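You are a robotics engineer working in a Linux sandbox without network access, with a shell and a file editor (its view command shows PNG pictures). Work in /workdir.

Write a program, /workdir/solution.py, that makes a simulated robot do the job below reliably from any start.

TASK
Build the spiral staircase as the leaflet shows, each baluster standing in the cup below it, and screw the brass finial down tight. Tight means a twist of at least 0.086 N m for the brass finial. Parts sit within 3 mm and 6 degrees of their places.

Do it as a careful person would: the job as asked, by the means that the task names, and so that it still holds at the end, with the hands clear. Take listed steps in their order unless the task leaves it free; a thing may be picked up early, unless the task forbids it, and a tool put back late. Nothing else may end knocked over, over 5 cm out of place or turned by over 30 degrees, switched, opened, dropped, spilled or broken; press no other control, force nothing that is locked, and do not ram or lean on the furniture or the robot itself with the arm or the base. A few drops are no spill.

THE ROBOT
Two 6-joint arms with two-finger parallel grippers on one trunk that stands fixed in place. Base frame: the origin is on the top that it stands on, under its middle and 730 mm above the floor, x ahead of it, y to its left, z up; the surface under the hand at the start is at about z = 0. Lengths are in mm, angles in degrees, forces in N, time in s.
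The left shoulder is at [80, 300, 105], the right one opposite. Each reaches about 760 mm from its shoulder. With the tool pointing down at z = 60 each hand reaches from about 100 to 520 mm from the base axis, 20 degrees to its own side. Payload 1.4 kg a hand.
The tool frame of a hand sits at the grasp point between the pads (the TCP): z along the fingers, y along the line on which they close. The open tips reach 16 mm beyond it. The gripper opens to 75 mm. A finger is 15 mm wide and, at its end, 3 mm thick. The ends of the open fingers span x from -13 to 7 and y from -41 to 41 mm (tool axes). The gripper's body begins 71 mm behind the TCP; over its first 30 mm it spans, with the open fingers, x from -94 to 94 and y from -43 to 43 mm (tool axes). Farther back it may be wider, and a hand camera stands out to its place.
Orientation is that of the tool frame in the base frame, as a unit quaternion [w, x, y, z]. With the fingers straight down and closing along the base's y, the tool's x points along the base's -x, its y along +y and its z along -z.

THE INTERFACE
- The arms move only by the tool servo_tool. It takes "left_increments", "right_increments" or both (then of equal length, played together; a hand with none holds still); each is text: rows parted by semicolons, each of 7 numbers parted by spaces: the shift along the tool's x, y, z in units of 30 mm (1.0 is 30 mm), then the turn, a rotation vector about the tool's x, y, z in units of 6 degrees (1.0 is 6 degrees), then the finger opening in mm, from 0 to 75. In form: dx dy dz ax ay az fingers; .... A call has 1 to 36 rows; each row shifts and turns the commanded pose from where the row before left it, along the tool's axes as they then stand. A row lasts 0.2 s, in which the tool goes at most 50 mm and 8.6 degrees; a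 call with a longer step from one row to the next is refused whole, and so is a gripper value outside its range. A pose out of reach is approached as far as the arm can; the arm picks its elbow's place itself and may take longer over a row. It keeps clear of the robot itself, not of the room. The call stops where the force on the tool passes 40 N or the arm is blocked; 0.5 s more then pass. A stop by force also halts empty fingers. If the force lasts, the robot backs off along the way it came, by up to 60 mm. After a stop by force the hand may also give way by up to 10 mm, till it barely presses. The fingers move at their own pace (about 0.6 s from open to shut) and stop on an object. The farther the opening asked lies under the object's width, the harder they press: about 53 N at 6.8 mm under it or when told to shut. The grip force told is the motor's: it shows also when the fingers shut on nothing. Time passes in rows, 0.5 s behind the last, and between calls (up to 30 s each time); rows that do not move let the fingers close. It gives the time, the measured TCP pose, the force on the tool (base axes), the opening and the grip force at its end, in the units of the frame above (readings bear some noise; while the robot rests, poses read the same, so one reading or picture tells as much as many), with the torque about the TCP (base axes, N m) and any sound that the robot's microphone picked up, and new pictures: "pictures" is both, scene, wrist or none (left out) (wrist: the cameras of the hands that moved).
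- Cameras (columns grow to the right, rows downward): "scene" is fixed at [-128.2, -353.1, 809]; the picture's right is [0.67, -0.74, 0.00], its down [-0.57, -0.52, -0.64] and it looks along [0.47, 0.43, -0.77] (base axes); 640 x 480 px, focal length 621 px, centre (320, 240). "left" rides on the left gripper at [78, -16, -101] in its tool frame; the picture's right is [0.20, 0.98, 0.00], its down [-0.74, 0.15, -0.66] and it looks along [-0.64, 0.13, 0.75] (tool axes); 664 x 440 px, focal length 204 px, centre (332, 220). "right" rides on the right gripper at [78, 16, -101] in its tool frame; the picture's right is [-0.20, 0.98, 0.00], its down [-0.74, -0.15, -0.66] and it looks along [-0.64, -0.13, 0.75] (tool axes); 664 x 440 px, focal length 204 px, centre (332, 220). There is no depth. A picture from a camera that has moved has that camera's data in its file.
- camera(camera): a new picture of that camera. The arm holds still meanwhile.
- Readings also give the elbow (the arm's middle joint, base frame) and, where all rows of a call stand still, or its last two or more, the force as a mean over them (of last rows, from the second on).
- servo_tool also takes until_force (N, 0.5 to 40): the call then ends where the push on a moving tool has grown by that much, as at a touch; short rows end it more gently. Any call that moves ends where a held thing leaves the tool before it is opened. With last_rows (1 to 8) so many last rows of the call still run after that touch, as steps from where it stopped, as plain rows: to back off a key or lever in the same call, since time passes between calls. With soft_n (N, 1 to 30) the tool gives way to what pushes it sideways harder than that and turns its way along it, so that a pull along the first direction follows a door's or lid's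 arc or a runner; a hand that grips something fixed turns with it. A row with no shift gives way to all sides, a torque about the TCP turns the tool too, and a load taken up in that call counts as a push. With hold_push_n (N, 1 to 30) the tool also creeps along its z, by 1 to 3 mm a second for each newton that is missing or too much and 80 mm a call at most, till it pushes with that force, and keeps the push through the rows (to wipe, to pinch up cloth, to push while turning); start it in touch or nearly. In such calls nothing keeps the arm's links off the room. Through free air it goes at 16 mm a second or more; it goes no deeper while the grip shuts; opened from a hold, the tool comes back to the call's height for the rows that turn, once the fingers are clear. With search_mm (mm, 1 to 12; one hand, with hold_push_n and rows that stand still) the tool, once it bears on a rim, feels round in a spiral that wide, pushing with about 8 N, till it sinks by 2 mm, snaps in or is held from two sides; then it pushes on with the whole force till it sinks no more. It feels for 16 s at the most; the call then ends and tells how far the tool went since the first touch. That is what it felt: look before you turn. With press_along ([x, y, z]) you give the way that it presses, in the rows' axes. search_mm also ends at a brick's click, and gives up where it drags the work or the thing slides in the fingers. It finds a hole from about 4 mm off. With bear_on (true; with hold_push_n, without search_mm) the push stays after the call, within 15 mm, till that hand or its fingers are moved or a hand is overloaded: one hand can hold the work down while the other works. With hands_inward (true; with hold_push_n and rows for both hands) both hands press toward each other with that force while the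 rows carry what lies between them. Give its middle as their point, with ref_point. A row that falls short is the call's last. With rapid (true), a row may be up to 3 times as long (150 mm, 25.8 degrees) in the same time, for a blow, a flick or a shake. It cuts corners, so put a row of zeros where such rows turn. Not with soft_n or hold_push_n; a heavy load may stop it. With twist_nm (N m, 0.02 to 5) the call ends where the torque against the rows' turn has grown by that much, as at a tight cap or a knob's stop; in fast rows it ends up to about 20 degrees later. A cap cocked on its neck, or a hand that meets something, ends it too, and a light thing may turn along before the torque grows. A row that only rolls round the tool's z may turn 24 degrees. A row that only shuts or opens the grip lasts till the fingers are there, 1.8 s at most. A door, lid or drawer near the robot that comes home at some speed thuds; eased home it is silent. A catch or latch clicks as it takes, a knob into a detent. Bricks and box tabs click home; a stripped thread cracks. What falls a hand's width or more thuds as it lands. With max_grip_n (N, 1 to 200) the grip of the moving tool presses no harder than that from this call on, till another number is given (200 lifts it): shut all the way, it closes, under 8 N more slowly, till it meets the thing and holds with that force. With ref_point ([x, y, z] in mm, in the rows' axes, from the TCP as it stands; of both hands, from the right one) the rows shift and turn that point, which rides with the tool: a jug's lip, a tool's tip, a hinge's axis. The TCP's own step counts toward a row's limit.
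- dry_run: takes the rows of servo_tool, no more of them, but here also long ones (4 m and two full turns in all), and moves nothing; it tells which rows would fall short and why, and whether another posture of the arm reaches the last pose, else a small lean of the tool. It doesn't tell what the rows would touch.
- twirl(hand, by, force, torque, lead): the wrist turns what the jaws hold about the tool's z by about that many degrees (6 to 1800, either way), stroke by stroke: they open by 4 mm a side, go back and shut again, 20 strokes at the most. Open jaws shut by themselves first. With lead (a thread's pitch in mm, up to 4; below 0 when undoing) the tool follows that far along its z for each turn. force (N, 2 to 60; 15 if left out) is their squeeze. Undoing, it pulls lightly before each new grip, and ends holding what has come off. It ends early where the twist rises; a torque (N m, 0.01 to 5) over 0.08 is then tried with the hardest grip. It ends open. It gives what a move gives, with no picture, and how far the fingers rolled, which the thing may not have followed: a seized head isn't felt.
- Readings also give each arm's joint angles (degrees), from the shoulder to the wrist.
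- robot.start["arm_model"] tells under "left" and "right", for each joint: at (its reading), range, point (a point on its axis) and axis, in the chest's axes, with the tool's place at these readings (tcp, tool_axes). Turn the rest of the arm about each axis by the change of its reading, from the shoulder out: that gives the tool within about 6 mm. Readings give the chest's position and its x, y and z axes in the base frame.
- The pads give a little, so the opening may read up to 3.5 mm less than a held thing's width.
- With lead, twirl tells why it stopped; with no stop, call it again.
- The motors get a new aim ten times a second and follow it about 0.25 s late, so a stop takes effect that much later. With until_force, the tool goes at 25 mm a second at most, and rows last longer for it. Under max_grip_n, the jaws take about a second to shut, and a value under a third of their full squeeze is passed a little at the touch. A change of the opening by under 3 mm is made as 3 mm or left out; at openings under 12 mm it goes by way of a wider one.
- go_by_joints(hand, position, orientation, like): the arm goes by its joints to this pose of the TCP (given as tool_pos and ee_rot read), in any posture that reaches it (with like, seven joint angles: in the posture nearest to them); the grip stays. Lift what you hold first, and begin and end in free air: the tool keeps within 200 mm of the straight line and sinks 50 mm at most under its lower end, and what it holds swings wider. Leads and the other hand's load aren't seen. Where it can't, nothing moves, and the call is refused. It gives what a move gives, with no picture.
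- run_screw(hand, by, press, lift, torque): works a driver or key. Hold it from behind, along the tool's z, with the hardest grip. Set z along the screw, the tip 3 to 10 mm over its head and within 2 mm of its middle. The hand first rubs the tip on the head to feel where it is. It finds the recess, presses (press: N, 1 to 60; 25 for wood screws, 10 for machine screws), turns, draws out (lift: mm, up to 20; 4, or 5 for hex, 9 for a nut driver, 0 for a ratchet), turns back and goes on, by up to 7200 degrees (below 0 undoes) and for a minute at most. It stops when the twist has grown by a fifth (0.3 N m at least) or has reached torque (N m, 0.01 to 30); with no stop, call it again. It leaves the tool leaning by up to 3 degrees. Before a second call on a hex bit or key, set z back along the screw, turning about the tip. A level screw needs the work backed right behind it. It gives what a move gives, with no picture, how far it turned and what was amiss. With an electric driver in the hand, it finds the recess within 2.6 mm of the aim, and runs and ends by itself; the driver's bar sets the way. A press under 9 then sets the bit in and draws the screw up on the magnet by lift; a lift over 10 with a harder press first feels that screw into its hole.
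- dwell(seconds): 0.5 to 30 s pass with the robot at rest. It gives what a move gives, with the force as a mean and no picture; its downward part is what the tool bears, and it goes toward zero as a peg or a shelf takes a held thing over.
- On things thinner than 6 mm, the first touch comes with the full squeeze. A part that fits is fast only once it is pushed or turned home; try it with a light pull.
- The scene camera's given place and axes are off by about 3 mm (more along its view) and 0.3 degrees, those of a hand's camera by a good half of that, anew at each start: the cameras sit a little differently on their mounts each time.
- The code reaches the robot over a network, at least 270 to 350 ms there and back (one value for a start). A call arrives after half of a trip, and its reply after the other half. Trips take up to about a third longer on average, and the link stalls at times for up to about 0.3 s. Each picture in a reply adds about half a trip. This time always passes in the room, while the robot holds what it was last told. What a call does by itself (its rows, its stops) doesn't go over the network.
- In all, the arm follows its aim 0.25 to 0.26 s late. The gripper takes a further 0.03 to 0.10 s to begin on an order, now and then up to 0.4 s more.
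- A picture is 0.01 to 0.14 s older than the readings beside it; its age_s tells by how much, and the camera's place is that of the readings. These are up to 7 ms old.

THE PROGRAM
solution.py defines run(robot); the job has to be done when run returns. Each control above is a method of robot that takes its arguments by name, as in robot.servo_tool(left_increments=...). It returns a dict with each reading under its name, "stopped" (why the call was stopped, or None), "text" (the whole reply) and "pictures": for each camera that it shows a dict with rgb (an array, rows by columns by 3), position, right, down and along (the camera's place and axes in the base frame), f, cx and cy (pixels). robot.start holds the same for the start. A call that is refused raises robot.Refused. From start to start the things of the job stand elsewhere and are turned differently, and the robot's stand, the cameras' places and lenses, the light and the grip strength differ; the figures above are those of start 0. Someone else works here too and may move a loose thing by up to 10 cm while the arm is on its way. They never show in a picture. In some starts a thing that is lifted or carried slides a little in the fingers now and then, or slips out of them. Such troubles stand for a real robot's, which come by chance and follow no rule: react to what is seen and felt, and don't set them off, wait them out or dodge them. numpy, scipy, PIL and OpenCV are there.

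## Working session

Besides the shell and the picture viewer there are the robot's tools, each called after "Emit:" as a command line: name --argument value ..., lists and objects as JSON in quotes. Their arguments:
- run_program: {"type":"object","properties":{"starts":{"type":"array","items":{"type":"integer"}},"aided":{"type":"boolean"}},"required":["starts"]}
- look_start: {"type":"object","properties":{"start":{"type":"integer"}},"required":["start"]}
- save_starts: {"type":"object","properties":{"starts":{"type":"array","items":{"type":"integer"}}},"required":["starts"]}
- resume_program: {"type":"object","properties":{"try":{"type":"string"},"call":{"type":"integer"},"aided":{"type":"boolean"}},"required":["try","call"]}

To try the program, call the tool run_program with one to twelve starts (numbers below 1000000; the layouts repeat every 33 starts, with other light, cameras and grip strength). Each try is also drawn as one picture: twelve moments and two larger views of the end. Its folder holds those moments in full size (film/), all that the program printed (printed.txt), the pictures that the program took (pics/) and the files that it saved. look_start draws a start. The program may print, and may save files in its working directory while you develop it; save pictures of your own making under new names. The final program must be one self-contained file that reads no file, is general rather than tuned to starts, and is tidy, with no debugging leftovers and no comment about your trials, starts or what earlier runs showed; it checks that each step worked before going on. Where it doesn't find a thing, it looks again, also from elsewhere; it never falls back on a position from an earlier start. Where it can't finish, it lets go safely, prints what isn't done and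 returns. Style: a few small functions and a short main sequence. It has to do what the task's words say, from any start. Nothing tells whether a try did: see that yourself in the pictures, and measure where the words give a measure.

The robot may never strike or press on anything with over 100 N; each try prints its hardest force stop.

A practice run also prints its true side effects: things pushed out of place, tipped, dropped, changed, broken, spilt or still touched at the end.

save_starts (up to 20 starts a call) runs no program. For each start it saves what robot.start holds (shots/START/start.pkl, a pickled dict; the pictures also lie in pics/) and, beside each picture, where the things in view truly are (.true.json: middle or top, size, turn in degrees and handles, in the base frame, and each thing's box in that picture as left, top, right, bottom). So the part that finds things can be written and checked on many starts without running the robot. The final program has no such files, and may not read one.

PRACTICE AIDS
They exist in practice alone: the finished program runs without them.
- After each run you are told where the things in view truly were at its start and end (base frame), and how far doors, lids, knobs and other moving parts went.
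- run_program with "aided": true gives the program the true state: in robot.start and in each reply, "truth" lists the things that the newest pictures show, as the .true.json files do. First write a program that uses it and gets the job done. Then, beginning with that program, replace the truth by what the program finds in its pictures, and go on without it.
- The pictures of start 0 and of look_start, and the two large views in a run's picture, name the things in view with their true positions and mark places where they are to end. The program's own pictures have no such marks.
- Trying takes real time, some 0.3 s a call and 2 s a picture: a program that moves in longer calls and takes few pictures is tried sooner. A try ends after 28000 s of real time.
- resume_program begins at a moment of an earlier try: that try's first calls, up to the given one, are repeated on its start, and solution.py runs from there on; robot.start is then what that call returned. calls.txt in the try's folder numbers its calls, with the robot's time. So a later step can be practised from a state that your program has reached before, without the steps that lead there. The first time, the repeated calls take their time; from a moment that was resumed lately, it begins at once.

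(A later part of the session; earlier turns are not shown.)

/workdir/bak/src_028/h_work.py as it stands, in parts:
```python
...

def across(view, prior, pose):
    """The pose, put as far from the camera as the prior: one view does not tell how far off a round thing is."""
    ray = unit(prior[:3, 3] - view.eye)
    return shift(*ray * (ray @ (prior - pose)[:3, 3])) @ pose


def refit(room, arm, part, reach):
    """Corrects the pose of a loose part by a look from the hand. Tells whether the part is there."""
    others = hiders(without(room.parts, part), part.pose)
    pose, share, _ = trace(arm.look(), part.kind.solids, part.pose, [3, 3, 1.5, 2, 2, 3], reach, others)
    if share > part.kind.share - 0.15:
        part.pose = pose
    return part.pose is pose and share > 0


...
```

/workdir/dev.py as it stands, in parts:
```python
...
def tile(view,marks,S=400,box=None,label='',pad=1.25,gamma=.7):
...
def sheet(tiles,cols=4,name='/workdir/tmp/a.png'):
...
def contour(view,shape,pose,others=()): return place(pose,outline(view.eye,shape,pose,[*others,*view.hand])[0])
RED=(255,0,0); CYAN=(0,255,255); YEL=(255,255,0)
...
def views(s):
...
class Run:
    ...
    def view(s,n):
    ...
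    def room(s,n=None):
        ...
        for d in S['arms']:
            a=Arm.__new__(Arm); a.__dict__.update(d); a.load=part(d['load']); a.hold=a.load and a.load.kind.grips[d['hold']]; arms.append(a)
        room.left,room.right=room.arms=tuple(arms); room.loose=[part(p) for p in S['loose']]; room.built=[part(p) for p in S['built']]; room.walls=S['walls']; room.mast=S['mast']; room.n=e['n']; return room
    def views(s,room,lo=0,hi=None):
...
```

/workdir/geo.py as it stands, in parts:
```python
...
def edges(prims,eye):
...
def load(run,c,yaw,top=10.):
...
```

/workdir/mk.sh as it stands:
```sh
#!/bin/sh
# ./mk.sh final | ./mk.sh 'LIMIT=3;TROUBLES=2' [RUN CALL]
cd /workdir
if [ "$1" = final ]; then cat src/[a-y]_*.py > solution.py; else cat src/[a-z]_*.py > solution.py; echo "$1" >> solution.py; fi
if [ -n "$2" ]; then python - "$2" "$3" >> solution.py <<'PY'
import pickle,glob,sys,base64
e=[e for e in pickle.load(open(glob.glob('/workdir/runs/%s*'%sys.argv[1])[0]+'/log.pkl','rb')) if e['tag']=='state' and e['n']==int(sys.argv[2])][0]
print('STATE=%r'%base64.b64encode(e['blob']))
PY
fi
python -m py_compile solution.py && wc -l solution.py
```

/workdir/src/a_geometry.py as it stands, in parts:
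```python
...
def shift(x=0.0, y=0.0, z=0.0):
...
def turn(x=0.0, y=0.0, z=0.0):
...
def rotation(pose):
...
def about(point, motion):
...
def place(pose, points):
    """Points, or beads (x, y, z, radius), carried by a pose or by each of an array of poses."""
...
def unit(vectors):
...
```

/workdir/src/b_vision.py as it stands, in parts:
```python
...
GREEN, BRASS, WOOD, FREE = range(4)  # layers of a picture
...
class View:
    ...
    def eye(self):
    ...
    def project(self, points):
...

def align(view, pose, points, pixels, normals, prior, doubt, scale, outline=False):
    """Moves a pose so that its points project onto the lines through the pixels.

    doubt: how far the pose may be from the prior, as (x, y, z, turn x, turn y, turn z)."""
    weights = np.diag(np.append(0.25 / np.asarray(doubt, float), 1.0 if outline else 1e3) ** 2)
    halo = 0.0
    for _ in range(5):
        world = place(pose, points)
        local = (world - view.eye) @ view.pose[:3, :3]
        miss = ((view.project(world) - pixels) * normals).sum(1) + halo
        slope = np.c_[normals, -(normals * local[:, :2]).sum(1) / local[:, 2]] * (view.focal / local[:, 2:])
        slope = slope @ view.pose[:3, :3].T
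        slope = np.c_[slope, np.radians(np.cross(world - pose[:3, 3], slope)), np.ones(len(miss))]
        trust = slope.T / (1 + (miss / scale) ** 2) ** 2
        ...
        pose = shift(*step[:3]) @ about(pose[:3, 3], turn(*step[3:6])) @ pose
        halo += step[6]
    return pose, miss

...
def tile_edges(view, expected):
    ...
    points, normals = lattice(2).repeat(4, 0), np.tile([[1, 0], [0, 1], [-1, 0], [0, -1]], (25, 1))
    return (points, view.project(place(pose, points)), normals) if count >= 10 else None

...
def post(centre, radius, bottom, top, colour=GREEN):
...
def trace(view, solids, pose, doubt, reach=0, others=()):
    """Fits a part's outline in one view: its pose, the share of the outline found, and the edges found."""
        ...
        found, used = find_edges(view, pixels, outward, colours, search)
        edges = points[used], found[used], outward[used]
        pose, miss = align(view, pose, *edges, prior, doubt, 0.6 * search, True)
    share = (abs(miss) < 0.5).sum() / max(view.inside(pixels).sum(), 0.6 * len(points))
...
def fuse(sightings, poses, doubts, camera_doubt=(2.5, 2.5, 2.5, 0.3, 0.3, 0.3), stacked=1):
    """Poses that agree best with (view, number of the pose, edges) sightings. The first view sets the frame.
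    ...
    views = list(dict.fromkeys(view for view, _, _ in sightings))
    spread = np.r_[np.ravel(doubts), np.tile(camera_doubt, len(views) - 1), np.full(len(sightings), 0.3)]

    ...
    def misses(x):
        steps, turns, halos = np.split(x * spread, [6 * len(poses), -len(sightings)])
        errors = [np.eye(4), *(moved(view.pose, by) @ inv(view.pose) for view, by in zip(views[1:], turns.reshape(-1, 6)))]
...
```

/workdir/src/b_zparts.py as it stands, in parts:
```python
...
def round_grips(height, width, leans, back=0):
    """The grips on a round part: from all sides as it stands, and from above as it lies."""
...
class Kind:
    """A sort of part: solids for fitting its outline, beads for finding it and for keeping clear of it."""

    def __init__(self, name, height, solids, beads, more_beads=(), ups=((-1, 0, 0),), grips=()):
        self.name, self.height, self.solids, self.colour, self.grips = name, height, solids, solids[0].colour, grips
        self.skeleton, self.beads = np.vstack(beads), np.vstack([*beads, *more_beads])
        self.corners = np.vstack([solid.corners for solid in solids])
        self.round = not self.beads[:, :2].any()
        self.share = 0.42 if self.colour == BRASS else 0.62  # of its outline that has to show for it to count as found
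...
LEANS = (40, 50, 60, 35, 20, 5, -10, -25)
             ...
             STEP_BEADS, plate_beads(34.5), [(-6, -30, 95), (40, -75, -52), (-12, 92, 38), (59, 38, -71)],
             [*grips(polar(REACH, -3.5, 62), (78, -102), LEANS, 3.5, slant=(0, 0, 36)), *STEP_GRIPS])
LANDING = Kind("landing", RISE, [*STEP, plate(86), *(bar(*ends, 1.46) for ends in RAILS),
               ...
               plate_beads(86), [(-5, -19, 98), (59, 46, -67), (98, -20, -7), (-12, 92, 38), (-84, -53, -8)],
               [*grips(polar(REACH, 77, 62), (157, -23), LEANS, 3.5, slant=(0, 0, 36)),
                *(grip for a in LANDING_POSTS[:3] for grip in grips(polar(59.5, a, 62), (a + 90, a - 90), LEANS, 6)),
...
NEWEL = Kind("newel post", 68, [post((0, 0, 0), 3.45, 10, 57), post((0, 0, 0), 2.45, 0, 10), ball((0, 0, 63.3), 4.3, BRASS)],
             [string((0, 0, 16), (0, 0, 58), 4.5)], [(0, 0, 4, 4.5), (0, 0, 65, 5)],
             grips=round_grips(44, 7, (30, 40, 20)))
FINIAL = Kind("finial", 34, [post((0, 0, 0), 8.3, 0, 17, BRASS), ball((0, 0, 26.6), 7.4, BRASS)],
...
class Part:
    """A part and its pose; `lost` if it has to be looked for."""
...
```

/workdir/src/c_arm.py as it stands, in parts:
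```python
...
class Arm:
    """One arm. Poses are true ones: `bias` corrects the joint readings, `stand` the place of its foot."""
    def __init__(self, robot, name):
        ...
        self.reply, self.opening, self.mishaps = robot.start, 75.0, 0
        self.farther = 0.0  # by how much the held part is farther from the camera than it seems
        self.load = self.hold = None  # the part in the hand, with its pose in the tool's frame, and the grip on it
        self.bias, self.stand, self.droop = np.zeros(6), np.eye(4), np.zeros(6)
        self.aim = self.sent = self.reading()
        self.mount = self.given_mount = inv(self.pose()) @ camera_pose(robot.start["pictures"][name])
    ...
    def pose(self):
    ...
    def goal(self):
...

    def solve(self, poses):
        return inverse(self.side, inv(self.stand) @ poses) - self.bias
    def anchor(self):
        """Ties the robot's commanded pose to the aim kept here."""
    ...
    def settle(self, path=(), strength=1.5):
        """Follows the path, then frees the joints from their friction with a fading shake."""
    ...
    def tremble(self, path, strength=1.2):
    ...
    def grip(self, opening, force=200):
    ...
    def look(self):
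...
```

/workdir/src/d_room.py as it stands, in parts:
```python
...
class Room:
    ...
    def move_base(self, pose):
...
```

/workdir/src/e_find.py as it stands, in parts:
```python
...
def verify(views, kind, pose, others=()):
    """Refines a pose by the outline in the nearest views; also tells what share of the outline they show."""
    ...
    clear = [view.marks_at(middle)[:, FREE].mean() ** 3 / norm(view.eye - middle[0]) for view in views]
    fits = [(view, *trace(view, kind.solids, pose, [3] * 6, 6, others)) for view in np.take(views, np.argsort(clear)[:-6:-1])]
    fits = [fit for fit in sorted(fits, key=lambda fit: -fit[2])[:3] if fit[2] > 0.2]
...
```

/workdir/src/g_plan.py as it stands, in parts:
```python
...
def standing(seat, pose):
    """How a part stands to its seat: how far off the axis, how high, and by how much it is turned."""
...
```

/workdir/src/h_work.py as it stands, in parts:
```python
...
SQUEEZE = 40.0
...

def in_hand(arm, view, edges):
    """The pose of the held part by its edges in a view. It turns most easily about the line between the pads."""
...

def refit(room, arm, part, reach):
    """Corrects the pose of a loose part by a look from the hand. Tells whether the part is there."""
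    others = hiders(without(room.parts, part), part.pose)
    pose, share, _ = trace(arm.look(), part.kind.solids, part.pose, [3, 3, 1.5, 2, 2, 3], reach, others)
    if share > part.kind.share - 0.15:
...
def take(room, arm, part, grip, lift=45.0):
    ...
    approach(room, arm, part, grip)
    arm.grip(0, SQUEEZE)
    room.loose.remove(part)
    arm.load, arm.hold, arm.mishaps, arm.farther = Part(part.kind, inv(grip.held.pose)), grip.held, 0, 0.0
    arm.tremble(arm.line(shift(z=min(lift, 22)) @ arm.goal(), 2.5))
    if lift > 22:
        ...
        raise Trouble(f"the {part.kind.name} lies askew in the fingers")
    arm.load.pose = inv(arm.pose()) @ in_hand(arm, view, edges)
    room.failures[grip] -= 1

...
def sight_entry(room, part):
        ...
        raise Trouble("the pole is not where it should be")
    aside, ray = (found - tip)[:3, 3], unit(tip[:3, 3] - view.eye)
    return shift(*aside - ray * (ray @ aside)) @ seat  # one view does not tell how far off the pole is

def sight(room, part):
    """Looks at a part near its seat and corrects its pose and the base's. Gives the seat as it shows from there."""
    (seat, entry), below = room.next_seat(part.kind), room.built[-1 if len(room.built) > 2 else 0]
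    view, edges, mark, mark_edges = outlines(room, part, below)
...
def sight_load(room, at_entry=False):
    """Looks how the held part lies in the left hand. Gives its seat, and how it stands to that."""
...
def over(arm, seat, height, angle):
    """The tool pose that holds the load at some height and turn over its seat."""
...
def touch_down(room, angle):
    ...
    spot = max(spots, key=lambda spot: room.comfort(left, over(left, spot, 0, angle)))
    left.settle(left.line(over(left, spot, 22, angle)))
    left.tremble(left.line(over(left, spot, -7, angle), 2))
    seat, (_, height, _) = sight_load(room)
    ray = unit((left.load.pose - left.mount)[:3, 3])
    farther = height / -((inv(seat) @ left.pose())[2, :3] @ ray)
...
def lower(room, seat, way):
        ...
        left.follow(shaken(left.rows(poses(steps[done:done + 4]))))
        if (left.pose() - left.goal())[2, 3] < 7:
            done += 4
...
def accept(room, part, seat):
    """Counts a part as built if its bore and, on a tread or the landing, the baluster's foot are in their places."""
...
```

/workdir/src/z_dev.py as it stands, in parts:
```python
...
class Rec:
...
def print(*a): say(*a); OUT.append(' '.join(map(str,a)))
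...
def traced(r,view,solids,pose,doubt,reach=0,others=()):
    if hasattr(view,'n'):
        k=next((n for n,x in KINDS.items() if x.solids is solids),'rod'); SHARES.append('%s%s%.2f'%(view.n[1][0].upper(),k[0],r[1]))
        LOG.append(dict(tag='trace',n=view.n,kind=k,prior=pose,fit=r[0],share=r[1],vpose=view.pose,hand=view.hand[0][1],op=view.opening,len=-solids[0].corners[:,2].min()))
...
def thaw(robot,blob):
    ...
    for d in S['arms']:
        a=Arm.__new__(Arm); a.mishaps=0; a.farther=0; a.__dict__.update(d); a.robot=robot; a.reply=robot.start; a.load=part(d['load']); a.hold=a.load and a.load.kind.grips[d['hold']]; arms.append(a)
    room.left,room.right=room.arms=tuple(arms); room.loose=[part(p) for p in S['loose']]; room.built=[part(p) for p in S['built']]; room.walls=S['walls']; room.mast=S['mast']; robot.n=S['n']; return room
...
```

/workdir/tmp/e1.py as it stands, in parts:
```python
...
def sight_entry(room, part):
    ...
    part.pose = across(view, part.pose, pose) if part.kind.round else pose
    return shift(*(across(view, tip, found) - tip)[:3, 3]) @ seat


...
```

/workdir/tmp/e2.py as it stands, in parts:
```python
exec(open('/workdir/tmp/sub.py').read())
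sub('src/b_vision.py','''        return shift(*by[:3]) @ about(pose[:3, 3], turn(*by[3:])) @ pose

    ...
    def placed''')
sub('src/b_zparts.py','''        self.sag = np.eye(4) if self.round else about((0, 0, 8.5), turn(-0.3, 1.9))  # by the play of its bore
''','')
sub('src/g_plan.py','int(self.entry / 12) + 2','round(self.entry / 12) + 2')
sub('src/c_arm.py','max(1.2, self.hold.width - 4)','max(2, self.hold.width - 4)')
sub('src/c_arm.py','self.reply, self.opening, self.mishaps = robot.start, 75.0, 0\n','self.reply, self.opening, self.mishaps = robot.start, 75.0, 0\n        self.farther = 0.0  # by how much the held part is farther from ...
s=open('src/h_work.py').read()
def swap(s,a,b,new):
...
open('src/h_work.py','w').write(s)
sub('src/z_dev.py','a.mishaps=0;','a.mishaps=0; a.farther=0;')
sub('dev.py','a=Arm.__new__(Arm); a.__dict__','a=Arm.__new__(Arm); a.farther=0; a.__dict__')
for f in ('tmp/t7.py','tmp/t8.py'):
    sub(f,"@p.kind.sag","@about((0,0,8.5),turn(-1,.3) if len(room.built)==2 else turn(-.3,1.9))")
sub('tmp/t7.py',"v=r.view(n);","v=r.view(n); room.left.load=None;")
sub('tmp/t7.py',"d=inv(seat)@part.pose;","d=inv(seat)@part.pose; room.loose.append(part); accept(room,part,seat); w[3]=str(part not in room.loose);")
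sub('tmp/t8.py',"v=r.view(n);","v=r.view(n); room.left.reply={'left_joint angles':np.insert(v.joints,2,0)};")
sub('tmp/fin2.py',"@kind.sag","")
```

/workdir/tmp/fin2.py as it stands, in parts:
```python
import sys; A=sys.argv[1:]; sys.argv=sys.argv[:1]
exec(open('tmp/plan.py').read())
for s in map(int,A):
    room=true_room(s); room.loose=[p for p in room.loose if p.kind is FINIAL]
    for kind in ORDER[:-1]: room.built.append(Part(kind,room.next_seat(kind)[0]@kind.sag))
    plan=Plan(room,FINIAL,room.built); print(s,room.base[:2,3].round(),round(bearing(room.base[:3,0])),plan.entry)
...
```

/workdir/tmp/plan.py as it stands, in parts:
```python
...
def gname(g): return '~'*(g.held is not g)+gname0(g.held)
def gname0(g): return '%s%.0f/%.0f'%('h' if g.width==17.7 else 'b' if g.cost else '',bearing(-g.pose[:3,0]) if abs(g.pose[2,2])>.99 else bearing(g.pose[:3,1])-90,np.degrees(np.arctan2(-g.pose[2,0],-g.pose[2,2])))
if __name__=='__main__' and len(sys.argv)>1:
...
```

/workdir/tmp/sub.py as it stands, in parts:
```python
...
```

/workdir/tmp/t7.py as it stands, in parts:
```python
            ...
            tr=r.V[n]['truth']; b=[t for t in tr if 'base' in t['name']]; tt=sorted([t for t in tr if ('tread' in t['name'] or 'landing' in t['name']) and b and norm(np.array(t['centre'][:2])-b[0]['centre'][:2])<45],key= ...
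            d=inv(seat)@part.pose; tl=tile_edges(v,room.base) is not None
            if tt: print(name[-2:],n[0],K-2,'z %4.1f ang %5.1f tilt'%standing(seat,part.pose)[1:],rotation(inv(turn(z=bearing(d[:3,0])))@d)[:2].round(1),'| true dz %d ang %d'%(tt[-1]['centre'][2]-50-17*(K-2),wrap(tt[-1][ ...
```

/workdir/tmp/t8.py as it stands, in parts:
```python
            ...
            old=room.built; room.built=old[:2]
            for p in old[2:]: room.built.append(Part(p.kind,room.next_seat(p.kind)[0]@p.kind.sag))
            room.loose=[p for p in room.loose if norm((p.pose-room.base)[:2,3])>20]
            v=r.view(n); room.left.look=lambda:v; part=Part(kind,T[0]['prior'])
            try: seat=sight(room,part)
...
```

```bash
cd /workdir; export OMP_NUM_THREADS=1; python - <<'E'
exec(open('/workdir/tmp/sub.py').read())
sub('./dev.py','a=Arm.__new__(Arm); a.__dict__','a=Arm.__new__(Arm); a.farther=0; a.__dict__')
for f in ('tmp/t7.py','tmp/t8.py'):
    sub(f,"@p.kind.sag","@(about((0,0,8.5),turn(-1,.3) if len(room.built)==2 else turn(-.3,1.9)))")
sub('tmp/t7.py',"v=r.view(n);","v=r.view(n); room.left.load=None;")
sub('tmp/t7.py',"d=inv(seat)@part.pose;","d=inv(seat)@part.pose; room.loose.append(part); accept(room,part,seat); w[3]=str(part not in room.loose);")
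sub('tmp/t8.py',"v=r.view(n);","v=r.view(n); room.left.reply={'left_joint angles':np.insert(v.joints,2,0)};")
sub('tmp/fin2.py',"@kind.sag","")
E
python tmp/t7.py 028_start26 028_start0 028_start7 028_start14 | sed 's/true//;s/tiles//;s/tilt.*|/|/;s/ang//g;s/  */ /g' | paste - - - | cut -c1-150
cat > tmp/t9.py <<'E'
exec(open('/workdir/dev.py').read())
for name in sys.argv[1:]:
    r=Run(name); K=None; out=[]
    for line in open(r.dir+'/log.txt'):
        w=line.split()
        if len(w)>3 and w[2]=='STEP': K=int(w[3]); n0=int(w[0])
        if K==1 and len(w)>3 and w[2]=='accept': break
        if len(w)>3 and w[2]=='sight' and K==1:
            n=(int(w[0]),'left'); T=[e for e in r.T if e['n']==n]; room=r.room(n0); v=r.view(n); room.left.reply={'left_joint angles':np.insert(v.joints,2,0)}
            room.move_base(T[1]['prior']); room.left.look=lambda:v; part=Part(NEWEL,T[0]['prior']); seat=sight(room,part)
            d=room.left.hold.pose@inv(room.left.pose())@part.pose; tr=[t for t in r.V[n]['truth'] if 'newel' in t['name']]
            out.append('%d %s%s z%.1f T%s'%(n[0],d[:3,3].round(1),rotation(d)[1].round(1),standing(seat,part.pose)[1],tr and (tr[0]['tilt'],tr[0]['foot_top_z'][0]-14)))
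    print(name,*out[:5],sep='\n   ')
E
python tmp/t9.py 028_start25 028_start26 028_start7 028_start14 | sed 's/  */ /g' | paste - - - | cut -c1-170
```

```text
26 175 0 z 0.4 0.1 | dz 0 0 T 	26 219 1 z 0.1 68.0 | dz 0 68 F 	26 247 1 z 0.3 0.2 | dz 0 1 T 
26 291 2 z 1.5 -0.3 | dz 0 0 T 	26 351 3 z 1.0 -0.4 | dz 0 0 T 	26 371 3 z 0.8 -0.3 | dz 0 0 T 
26 391 3 z 0.6 -0.3 | dz 0 -1 T 	26 451 4 z 1.4 2.4 | dz 2 3 F 	26 493 4 z 1.1 2.8 | dz 2 4 F 
26 518 4 z 0.7 -0.7 | dz 0 0 T 	26 586 5 z 1.1 2.4 | dz 2 3 F 	26 622 5 z 0.7 -0.6 | dz 0 0 T 
26 662 5 z 1.0 -1.0 | dz 0 0 T 	26 708 5 z 0.9 -0.7 | dz 0 0 T 	26 748 5 z 0.5 -0.8 | dz 0 0 T 
26 793 5 z 0.9 3.9 | dz 2 3 F 	26 827 5 z 0.8 -0.6 | dz 0 0 T 	t0 172 0 z 0.0 -0.8 | dz 1 -1 T 
t0 218 1 z -0.2 2.2 | dz 0 1 T 	t0 264 2 z -1.1 -0.3 | dz 0 0 T 	t0 332 3 z 0.6 2.6 | dz 2 3 F 
t0 370 3 z -0.4 -2.4 | dz 0 0 T 	t0 409 3 z -0.8 0.8 | dz 0 -1 T 	t0 448 4 z 0.9 104.3 | dz 0 104 F 
t0 494 4 z 1.6 -0.1 | dz 0 -1 T 	t0 544 4 z 0.6 0.4 | dz 0 0 T 	t0 587 4 z 3.9 -1.9 | dz 0 0 F 
t0 631 4 z 0.5 0.0 | dz 0 0 T 	t0 668 4 z 0.3 -6.3 | dz 0 -7 F 	t7 230 0 z 0.1 -0.7 | dz 1 0 T 
t7 281 1 z -0.3 2.5 | dz 0 1 T 	t7 323 1 z 0.0 2.0 | dz 0 1 T 	t7 343 1 z -0.1 0.3 | dz 0 0 T 
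t7 408 2 z -0.4 -0.8 | dz 0 0 T 	t7 496 3 z 0.5 -1.4 | dz 0 0 T 	t7 535 3 z 0.2 0.3 | dz 0 0 T 
14 236 0 z -0.2 1.4 | dz 0 1 T 	14 283 1 z -1.1 2.0 | dz 0 1 T 	14 304 1 z -0.1 -0.1 | dz 0 0 T 
14 368 2 z -2.2 -0.5 | dz 0 0 T 	14 459 3 z -0.2 -0.3 | dz 0 0 T 	14 555 4 z -0.0 -0.8 | dz 0 0 T 
14 596 4 z 0.6 4.8 | dz 2 5 F 	14 641 4 z 1.3 -0.2 | dz 0 15 F 	
028_start25	 183 [-5.7 0.7 -2.2]5.2 z22.8 T(7, 29.0)	 186 [-5.5 0.7 -2.3]5.2 z-3.4 T(6, 2.0)
 189 [-6. 0.6 -2. ]5.3 z19.9 T(6, 25.0)	 193 [-8.2 0.7 0.3]4.3 z10.8 T(7, 14.0)	 196 [-8.4 0.4 2.3]9.3 z17.2 T(7, 19.0)
028_start26	 109 [-7.6 1. -0.5]5.9 z23.7 T(3, 28.0)	 112 [-7.3 1.2 -0.8]5.7 z-4.4 T(3, 0.0)
 115 [-9.6 0.8 0.4]7.3 z17.9 T(3, 21.0)	 117 [-8.5 1. -0.3]7.0 z10.7 T(3, 15.0)	 119 [-5.5 1.2 1.2]3.2 z3.2 T(3, 5.0)
028_start7	 107 [-8.5 2.4 1. ]5.4 z30.8 T(5, 29.0)	 110 [-14.7 1.6 -6.8]11.0 z-3.0 T(5, 3.0)
 115 [-15.1 1.8 -2.1]12.7 z21.8 T(6, 24.0)	 119 [-20.3 0.9 -2.3]17.4 z18.2 T(3, 20.0)	 123 [-13.1 2.3 -3.9]12.1 z13.7 T(3, 16.0)
028_start14	 108 [4.6 0.5 3.1]-6.9 z20.3 T(5, 20.0)	 111 [-1.5 -0.2 2.9]-0.4 z0.5 T(4, 0.0)
 114 [5.4 0.7 2.7]-8.1 z20.9 T(4, 21.0)	 117 [1.1 0.2 1.7]-2.3 z12.9 T(3, 14.0)	 119 [4.1 0.6 3.1]-6.4 z13.9 T(3, 13.0)
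```

```bash
cd /workdir; export OMP_NUM_THREADS=1; cat > tmp/t10.py <<'E'
exec(open('/workdir/dev.py').read())
out=[]
for name,ns in (('028_start25',(183,186)),('028_start7',(107,110,119)),('028_start14',(111,)),('028_start26',(109,112))):
    r=Run(name)
    for c in ns:
        n=(c,'left'); T=[e for e in r.T if e['n']==n]; n0=[e['n'] for e in r.L if e['tag']=='state' and e['n']<c][-1]; room=r.room(n0); v=r.view(n); room.left.reply={'left_joint angles':np.insert(v.joints,2,0)}
        room.move_base(T[1]['prior']); room.left.look=lambda:v; part=Part(NEWEL,T[0]['prior']); seat=sight(room,part)
        _,_,ed=trace(v,NEWEL.solids,T[0]['prior'],[2]*6,8)
        out.append(tile(v,[(place(part.pose,NEWEL.corners),None),(contour(v,NEWEL.solids,part.pose),RED),(ed[1],YEL)],S=320,label=name[-2:]+' %d'%c))
sheet(out,4)
E
python tmp/t10.py
```

```text
(no output)
```

View /workdir/tmp/a.png

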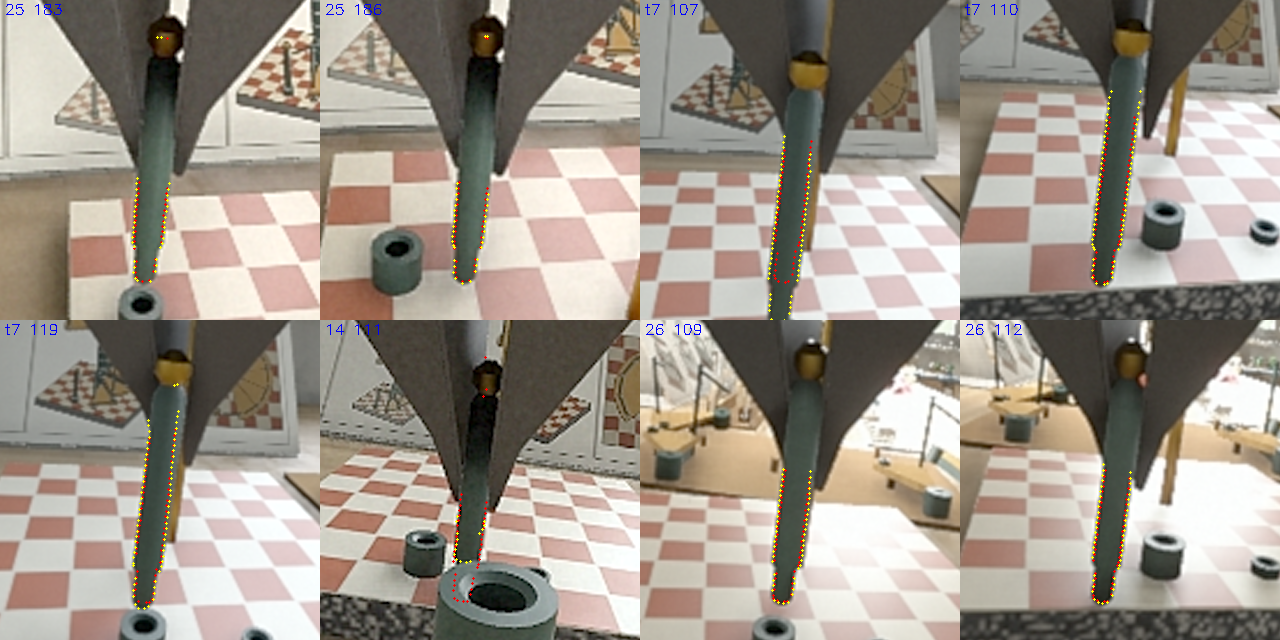

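```bash
cd /workdir; for s in 7 25 26 0 3 14; do echo "== $s"; awk '/STEP 1/{c++} c<2' runs/028_start$s/log.txt | grep -E '^ *[0-9]+ +[0-9]+ +(newel|base|refit|took|sleeve)' | sed 's/  */ /g; s/\[ /[/g' | cut -c1-110; done
```

```text
== 7
 89 217 base [396.1 113.5 109. ] y-91 T[396 115 109] y-91 t0
 89 217 sleeve [242.8 119.6 32.5] y24 T[242 120 33] y-90 t0
 89 217 newel [242.5 70.4 36.6] y-1 T[242 70 39] y-90 t0
 93 247 refit True newel [252.8 69.3 39.2] y-1 T[242 70 39] y-90 t0 lag[-0.4 -0. -2.6] Rf0.75 Lf0.67 Lf0.65 Ln
 95 251 refit True newel [256.3 70.4 34.6] y1 T[242 70 39] y-90 t0 lag[-0.6 2.5 -1.9] Ln0.78
 97 256 refit True newel [265.1 72. 40.7] y3 T[242 70 39] y-90 t0 lag[-1.1 -0.2 -1.8] Ln0.82
 103 275 took hand[-5. 2.5 -8.1][-0.1 -4.6 0.9] w4.1 Ln0.86
== 25
 166 477 base [413.7 332.8 109. ] y-180 T[420 333 109] y179 t0
 166 477 sleeve [236. 315.9 32.2] y18 T[242 320 33] y-90 t0
 166 477 newel [234.1 265.5 37.6] y1 T[242 270 39] y-90 t0
 170 484 refit True newel [238.6 266. 37.7] y2 T[242 270 39] y-90 t0 lag[-0.6 -0.5 0.1] Rt0.23 Rt0.15 Lt0.27 L
 172 489 refit True newel [241. 267.4 36.8] y0 T[242 270 39] y-90 t0 lag[-0.8 -0.4 -0.7] Ln0.88
 174 493 refit True newel [244.5 269.1 35.2] y0 T[242 270 39] y-90 t0 lag[-1. 0. -1.1] Ln0.82
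 179 509 took hand[-4.2 0.8 -3.8][-0.2 3.9 0.4] w6.6 Ln0.85
== 26
 91 223 base [312. 115.2 109. ] y-167 T[304 113 109] y-167 t0
 91 223 sleeve [199.2 123.3 33.3] y1 T[192 120 33] y-90 t0
 91 223 newel [199.5 73.7 34.9] y24 T[192 70 39] y-90 t0
 95 253 refit True newel [199.6 69.4 35.7] y25 T[192 70 39] y-90 t0 lag[-0.2 0.4 -2. ] Lf0.53 Lf0.51 Rf0.58 Ln
 97 258 refit True newel [200.2 62.6 35.5] y27 T[192 70 39] y-90 t0 lag[1.2 0.5 -1.1] Ln0.82
 99 263 refit True newel [200.4 54. 36.4] y29 T[192 70 39] y-90 t0 lag[-0. 0.7 -0.6] Ln0.81
 104 278 took hand[-2.3 1.5 -3.8][-0.1 0.6 0.4] w4.3 Ln0.88
== 0
 96 242 base [372.9 126.7 109. ] y-83 T[373 125 109] y-83 t0
 96 242 sleeve [241.9 121. 33. ] y7 T[242 120 33] y-90 t0
 96 242 newel [243.4 71.8 38. ] y26 T[242 70 39] y-90 t0
 100 279 refit True newel [241.3 71.6 39.2] y27 T[242 70 39] y-90 t0 lag[-0.7 -1.3 -2.2] Lf0.68 Lf0.58 Lf0.56 
 102 284 refit True newel [243.4 73. 37.6] y29 T[242 70 39] y-90 t0 lag[-0.4 2.1 -3.9] Ln0.60
 105 292 refit True newel [243.9 72.5 38.5] y29 T[242 70 39] y-90 t0 lag[-0.1 -0.1 -1.5] Ln0.68
 110 307 took hand[2.7 -0.5 4.8][-1.4 -1.5 0.3] w6.5 Ln0.82
== 3
 87 215 base [391.1 538.8 109. ] y-69 T[386 533 109] y-70 t0
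 87 215 sleeve [247.5 524.6 31.9] y17 T[242 520 33] y-90 t0
 87 215 newel [247.9 474.2 37. ] y-3 T[242 470 39] y-90 t0
 91 243 refit True newel [247. 475.5 38.5] y-2 T[242 470 39] y-90 t0 lag[-1. -0.4 -1.2] Lf0.57 Lf0.48 Lf0.47 L
 93 248 refit True newel [248.2 477. 38.4] y0 T[242 470 39] y-90 t0 lag[-0.9 -0.8 -1.5] Ln0.67
 95 252 refit True newel [248.5 478.1 37.4] y3 T[242 470 39] y-90 t0 lag[-0.8 -0.4 -2.3] Ln0.75
 101 272 took hand[1.1 0.1 1.9][-1.2 -1.6 0.1] w6.4 Ln0.81
== 14
 90 225 base [393.2 121.5 109. ] y-90 T[389 121 109] y-90 t0
 90 225 sleeve [245.9 121.9 31.4] y23 T[242 120 33] y-90 t0
 90 225 newel [245.7 70.3 39.3] y25 T[242 70 39] y-90 t0
 94 259 refit True newel [243.8 70.6 38.8] y26 T[242 70 39] y-90 t0 lag[-1.3 -0.1 -1.3] Rf0.85 Lf0.76 Lf0.76 L
 96 264 refit True newel [246.8 71.5 36.8] y27 T[242 70 39] y-90 t0 lag[-0.2 1.9 -0.3] Ln0.69
 98 269 refit True newel [246. 70.7 37.2] y28 T[242 70 39] y-90 t0 lag[-0. 0.1 -0.3] Ln0.67
 104 288 took hand[2.3 0.5 4.2][0.9 -2.4 0.3] w6.6 Ln0.80
```

```bash
cd /workdir; export OMP_NUM_THREADS=1; cat > tmp/t10.py <<'E'
exec(open('/workdir/dev.py').read())
out=[]
for name,ns in (('028_start7',(93,95,97)),('028_start26',(95,99)),('028_start25',(170,174)),('028_start0',(100,))):
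    r=Run(name)
    for c in ns:
        n=(c,'left'); T=[e for e in r.T if e['n']==n][-1]; v=r.view(n)
        p,sh,ed=trace(v,NEWEL.solids,T['prior'],[3,3,1.5,2,2,3],14 if c in(93,170,100) else 5)
        out.append(tile(v,[(place(p,NEWEL.corners),None),(contour(v,NEWEL.solids,T['prior'])[::2],CYAN),(contour(v,NEWEL.solids,p),RED),(ed[1],YEL)],S=320,label=name[-2:]+' %d'%c))
sheet(out,4)
E
python tmp/t10.py
```

```text
(no output)
```

View /workdir/tmp/a.png

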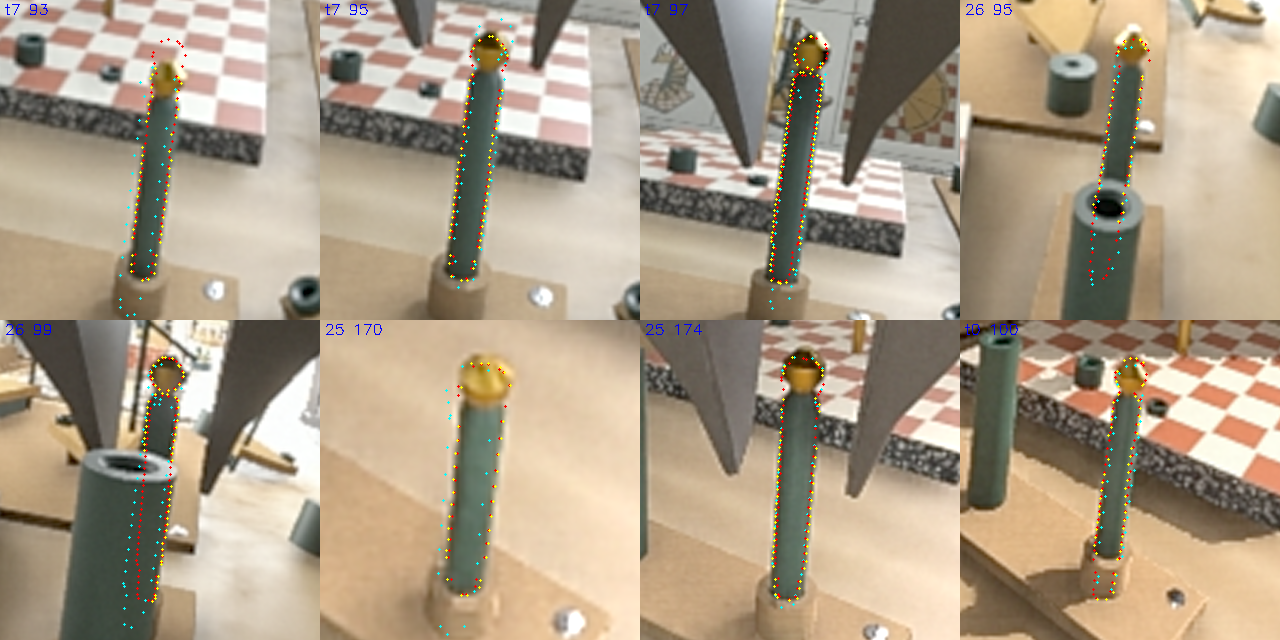

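```bash
cd /workdir; export OMP_NUM_THREADS=1; cat > tmp/e3.py <<'E'
exec(open('/workdir/tmp/sub.py').read())
sub('src/c_arm.py','        self.farther = 0.0  # by how much the held part is farther from the camera than it seems\n','')
sub('src/c_arm.py','''        self.load = self.hold = None  # the part in the hand, with its pose in the tool's frame, and the grip on it
''','''        self.load = self.hold = None  # the part in the hand, with its pose in the tool's frame, and the grip on it
        self.grasp = np.eye(4)  # that pose as it was first measured
''')
sub('src/b_zparts.py','more_beads=(), ups=((-1, 0, 0),), grips=()):','more_beads=(), ups=((-1, 0, 0),), grips=(), holder=()):')
sub('src/b_zparts.py','''        self.corners = np.vstack([solid.corners for solid in solids])
''','''        self.corners, self.at_rest = np.vstack([solid.corners for solid in solids]), [*solids, *holder]
''')
sub('src/b_zparts.py','grips=round_grips(44, 7, (30, 40, 20)))','grips=round_grips(44, 7, (30, 40, 20)), holder=[post((0, 0, 0), 7, -1, 15, None)])')
sub('src/e_find.py','trace(view, kind.solids, pose, [3] * 6, 6, others)','trace(view, kind.at_rest, pose, [3] * 6, 6, others)')
sub('src/h_work.py','trace(arm.look(), part.kind.solids, part.pose, [3, 3, 1.5','trace(arm.look(), part.kind.at_rest, part.pose, [3, 3, 1.5')
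s=open('src/h_work.py').read()
def swap(s,a,b,new):
    i=s.index(a); j=s.index(b,i); return s[:i]+new+s[j:]
s=swap(s,'def in_hand(','def refit','''def across(view, prior, pose):
    """The pose, put as far from the camera as the prior: one view does not tell how far off a round thing is."""
    ray = unit(pose[:3, 3] - view.eye)
    return shift(*ray * (ray @ (prior - pose)[:3, 3])) @ pose


def in_hand(arm, view, edges):
    """The pose of the held part, by its edges in a view."""
    points, pixels, normals = edges
    hand = fuse([(view, 0, (place(arm.grasp, points), pixels, normals))], [arm.pose()], [[2.5, 1.5, 2.5, 1.5, 2.5, 1.5]])[0]
    return across(view, arm.pose() @ arm.grasp, hand @ arm.grasp) if arm.load.kind.round else hand @ arm.grasp


''')
s=swap(s,'    arm.grip(0, SQUEEZE)\n    room.loose.remove','    arm.tremble','''    arm.grasp = shift(*(inv(arm.pose()) @ arm.goal())[:3, 3] * [1, 0, 1]) @ inv(grip.held.pose)
    arm.grip(0, SQUEEZE)
    room.loose.remove(part)
    arm.load, arm.hold, arm.mishaps = Part(part.kind, arm.grasp), grip.held, 0
''')
s=s.replace("    arm.load.pose = inv(arm.pose()) @ in_hand(arm, view, edges)\n","    arm.load.pose = arm.grasp = inv(arm.pose()) @ in_hand(arm, view, edges)\n")
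s=swap(s,'    aside, ray = (found - tip)','\n\ndef sight(room','''    return shift(*(across(view, tip, found) - tip)[:3, 3]) @ seat
''')
s=swap(s,'    left.tremble(left.line(over(left, spot, -7, angle), 2))','    left.settle(left.line(over(left, spot, 22, angle)))\n\n\ndef thread','''    free = left.lag()
    for depth in (-5, -9, -13, -17):
        left.tremble(left.line(over(left, spot, depth, angle), 2))
        if left.lag() > free + 4:
            break
    seat, (_, height, _) = sight_load(room)
    ray = unit((left.load.pose - left.mount)[:3, 3])
    left.load.pose = left.grasp = shift(*ray * height / -((inv(seat) @ left.pose())[2, :3] @ ray)) @ left.load.pose
''')
s=s.replace("if (left.pose() - left.goal())[2, 3] < 7:","if left.lag() < 7:")
open('src/h_work.py','w').write(s)
sub('src/c_arm.py','''    def solve(self, poses):''','''    def lag(self):
        """By how much the tool stays above its goal."""
        return (self.pose() - self.goal())[2, 3]

    def solve(self, poses):''')
sub('src/z_dev.py','a.mishaps=0; a.farther=0;','a.mishaps=0;')
sub('src/z_dev.py',"if x.solids is solids","if x.solids is solids or x.at_rest is solids")
sub('./dev.py','a.farther=0; a.__dict__.update(d); a.load=part(d[\'load\']);','a.__dict__.update(d); a.load=part(d[\'load\']); a.grasp=d.get(\'grasp\',a.load and a.load.pose);')
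sub('src/z_dev.py',"a.load=part(d['load']);","a.load=part(d['load']); a.grasp=d.get('grasp',a.load and a.load.pose);")
E
python tmp/e3.py; cat > tmp/t10.py <<'E'
exec(open('/workdir/dev.py').read())
for name,ns in (('028_start7',(93,95,97)),('028_start26',(95,97,99)),('028_start25',(170,172,174)),('028_start0',(100,102,105)),('028_start3',(91,93,95)),('028_start14',(94,96,98))):
    r=Run(name); room=r.room(); part=[p for p in room.loose if p.kind is NEWEL][0]; V=r.views(room); old=part.pose
    part.pose,sh=verify(V,NEWEL,part.pose); out=[old[:3,3],part.pose[:3,3]]
    for c in ns:
        v=r.view((c,'left')); room.left.look=lambda:v; refit(room,room.left,part,14 if c==ns[0] else 5); out.append(part.pose[:3,3]+part.pose[:3,2]*44-[0,0,44])
    print(name[-2:],'%.2f'%sh,*np.round(out,1))
E
python tmp/t10.py | sed 's/  */ /g'
```

```text
t7 0.87 [242.6 70.5 2.6] [243.7 71. 3.2] [244.6 68.6 2.4] [250. 69.8 2.5] [257.6 70.9 6.6]
26 0.83 [200. 73.1 0.9] [199.5 74.4 1.9] [199.6 71.7 2.7] [200.3 65.6 2.5] [200.6 55.5 2.7]
25 0.84 [234.1 265.1 3.6] [237.6 264.9 2.2] [237.2 265.3 1.9] [237.7 265.5 1.8] [240.7 267. 2.3]
t0 0.89 [243.5 71.9 4. ] [242.8 71.1 5.1] [242.8 72.6 5.8] [244.2 73.6 4. ] [246.1 74.2 4.6]
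t3 0.93 [247.8 474.4 3. ] [246.8 474.6 4.8] [246.7 474.7 5.2] [247.9 476.3 5.4] [249.2 479.9 3.1]
14 0.84 [246.1 70.1 5.3] [245.4 71. 4.6] [245.5 71.9 3.8] [246.6 71.3 4.2] [252.6 75.1 2.1]
```

```bash
cd /workdir; export OMP_NUM_THREADS=1; python - <<'E'
exec(open('/workdir/tmp/sub.py').read())
sub('src/b_vision.py',"1.0 if outline else 1e3","0.2 if outline else 1e3")
sub('src/b_vision.py',"np.full(len(sightings), 0.3)]","np.ones(len(sightings))]")
E
python tmp/t10.py | sed 's/  */ /g'
```

```text
t7 0.88 [242.6 70.5 2.6] [244.1 72.1 2.6] [245.7 68.7 1.9] [252.2 70. 1.4] [261.8 71.5 6.4]
26 0.81 [200. 73.1 0.9] [199.6 73.3 1.9] [199.6 70.2 2.2] [200.3 64. 1.8] [200.7 52.7 2.3]
25 0.85 [234.1 265.1 3.6] [237.9 265.4 2.2] [237.4 265.4 1.7] [238.3 265.8 1.2] [245.5 269.5 -0.2]
t0 0.88 [243.5 71.9 4. ] [243. 71.4 4.3] [244. 73.3 5.1] [245.8 74.7 3.3] [247.7 75.3 4.1]
t3 0.92 [247.8 474.4 3. ] [247. 474.5 4.2] [247.8 476.9 4.6] [249.1 480.3 2.3] [252.7 488.3 0.8]
14 0.85 [246.1 70.1 5.3] [246.4 71.5 2.7] [247.9 73. 2.6] [251.7 74.4 1.2] [259.7 79.9 0.1]
```

```bash
cd /workdir; export OMP_NUM_THREADS=1; python - <<'E'
exec(open('/workdir/tmp/sub.py').read())
f='src/b_vision.py'
sub(f,'prior, doubt, scale, outline=False):','prior, doubt, scale, colours=None):')
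sub(f,'''    doubt: how far the pose may be from the prior, as (x, y, z, turn x, turn y, turn z)."""
    weights = np.diag(np.append(0.25 / np.asarray(doubt, float), 0.2 if outline else 1e3) ** 2)
    halo = 0.0
''','''    doubt: how far the pose may be from the prior, as (x, y, z, turn x, turn y, turn z).
    An outline may show a little wider or narrower than it is, by a halo for each of its colours."""
    weights, halo = np.diag((0.25 / np.r_[doubt, 0.5, 0.7]) ** 2), np.zeros(2)
    kinds = np.zeros((len(points), 2)) if colours is None else np.eye(2)[colours]
''')
sub(f,'normals).sum(1) + halo\n        slope','normals).sum(1) + kinds @ halo\n        slope')
sub(f,'slope)), np.ones(len(miss))]','slope)), kinds]')
sub(f,'halo += step[6]','halo += step[6:]')
sub(f,'''        edges = points[used], found[used], outward[used]
        pose, miss = align(view, pose, *edges, prior, doubt, 0.6 * search, True)''','''        edges = points[used], found[used], outward[used], colours[used]
        pose, miss = align(view, pose, *edges[:3], prior, doubt, 0.6 * search, edges[3])''')
sub(f,'np.ones(len(sightings))]','np.tile([0.5, 0.7], len(sightings))]')
sub(f,'[6 * len(poses), -len(sightings)])','[6 * len(poses), -2 * len(sightings)])')
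sub(f,'''.sum(1) + halo
                 for (view, i, (points, pixels, normals)), halo in zip(sightings, halos)]''','''.sum(1) + halo[colours]
                 for (view, i, (points, pixels, normals, colours)), halo in zip(sightings, halos.reshape(-1, 2))]''')
sub(f,'view.project(place(pose, points)), normals) if count','view.project(place(pose, points)), normals, GREEN) if count')
sub('src/h_work.py','''    points, pixels, normals = edges
    hand = fuse([(view, 0, (place(arm.grasp, points), pixels, normals))], [arm.pose()],''','''    hand = fuse([(view, 0, (place(arm.grasp, edges[0]), *edges[1:]))], [arm.pose()],''')
E
python tmp/t10.py | sed 's/  */ /g'
```

```text
t7 0.91 [242.6 70.5 2.6] [243.5 71. 4.3] [243. 68.5 4. ] [243.8 69.2 4.7] [245.2 69.1 5.4]
26 0.89 [200. 73.1 0.9] [200.1 72.9 4.7] [199.6 73.4 4.3] [200.2 70.3 4.1] [199.9 67.3 3.9]
25 0.93 [234.1 265.1 3.6] [237.4 264.5 3.8] [237.1 265.2 3.7] [236.2 264.7 3.5] [238.6 265.8 3.2]
t0 0.97 [243.5 71.9 4. ] [242.4 72.1 3.6] [243.2 73. 4.1] [243.7 73.3 4. ] [245.5 73.7 4.6]
t3 0.93 [247.8 474.4 3. ] [247.6 474.4 4.4] [247.4 476.2 5.1] [247.6 475.7 5.7] [247.9 476.7 4.3]
14 0.94 [246.1 70.1 5.3] [246.3 70.4 4.5] [245.2 71.5 4.2] [246.3 71.1 4.3] [249.1 72.8 3.5]
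```

```bash
cd /workdir; export OMP_NUM_THREADS=1; python - <<'E'
exec(open('/workdir/tmp/sub.py').read())
sub('src/b_zparts.py',"(78, -102), LEANS, 3.5, slant=(0, 0, 36))","(78, -102), LEANS, 3.5)")
sub('src/b_zparts.py',"(157, -23), LEANS, 3.5, slant=(0, 0, 36))","(157, -23), LEANS, 3.5)")
sub('tmp/plan.py',"'h' if g.width==17.7 else","'h' if g.width==17.7 else 'e' if g.width==28.4 else")
E
python tmp/t7.py 028_start26 028_start0 028_start7 028_start14 | sed 's/true//;s/tiles//;s/tilt.*|/|/;s/ang//g;s/  */ /g' | awk '{ok=($8==0||($3==0&&$8==1))&&($9*$9<10); if ((ok&&$10=="F")||(!ok&&$10=="T")) print; else n++} END{print n,"right"}'
cp -r src bak/src_029; (nohup python tmp/plan.py $(seq 0 2 32) > tmp/plan_a.txt 2>&1 &) ; (nohup python tmp/plan.py $(seq 1 2 31) > tmp/plan_b.txt 2>&1 &); ./mk.sh 'LIMIT=99;TROUBLES=5'; python tmp/fake.py 0 2>&1 | tail -3 | cut -c1-200
```

```text
40 right
1864 solution.py
  38     0 study  left .. 10
 102     0 Not done: the left camera does not make out the base.
Traceback (most recent call last):
  File "/workdir/tmp/t7.py", line 9, in <module>
    n=(int(w[0]),'left'); T=[e for e in r.T if e['n']==n]; room=r.room(n0); kind=KINDS[T[0]['kind']]
                                                                ~~~~~~^^^^
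  File "<string>", line 54, in room
IndexError: list index out of range
```

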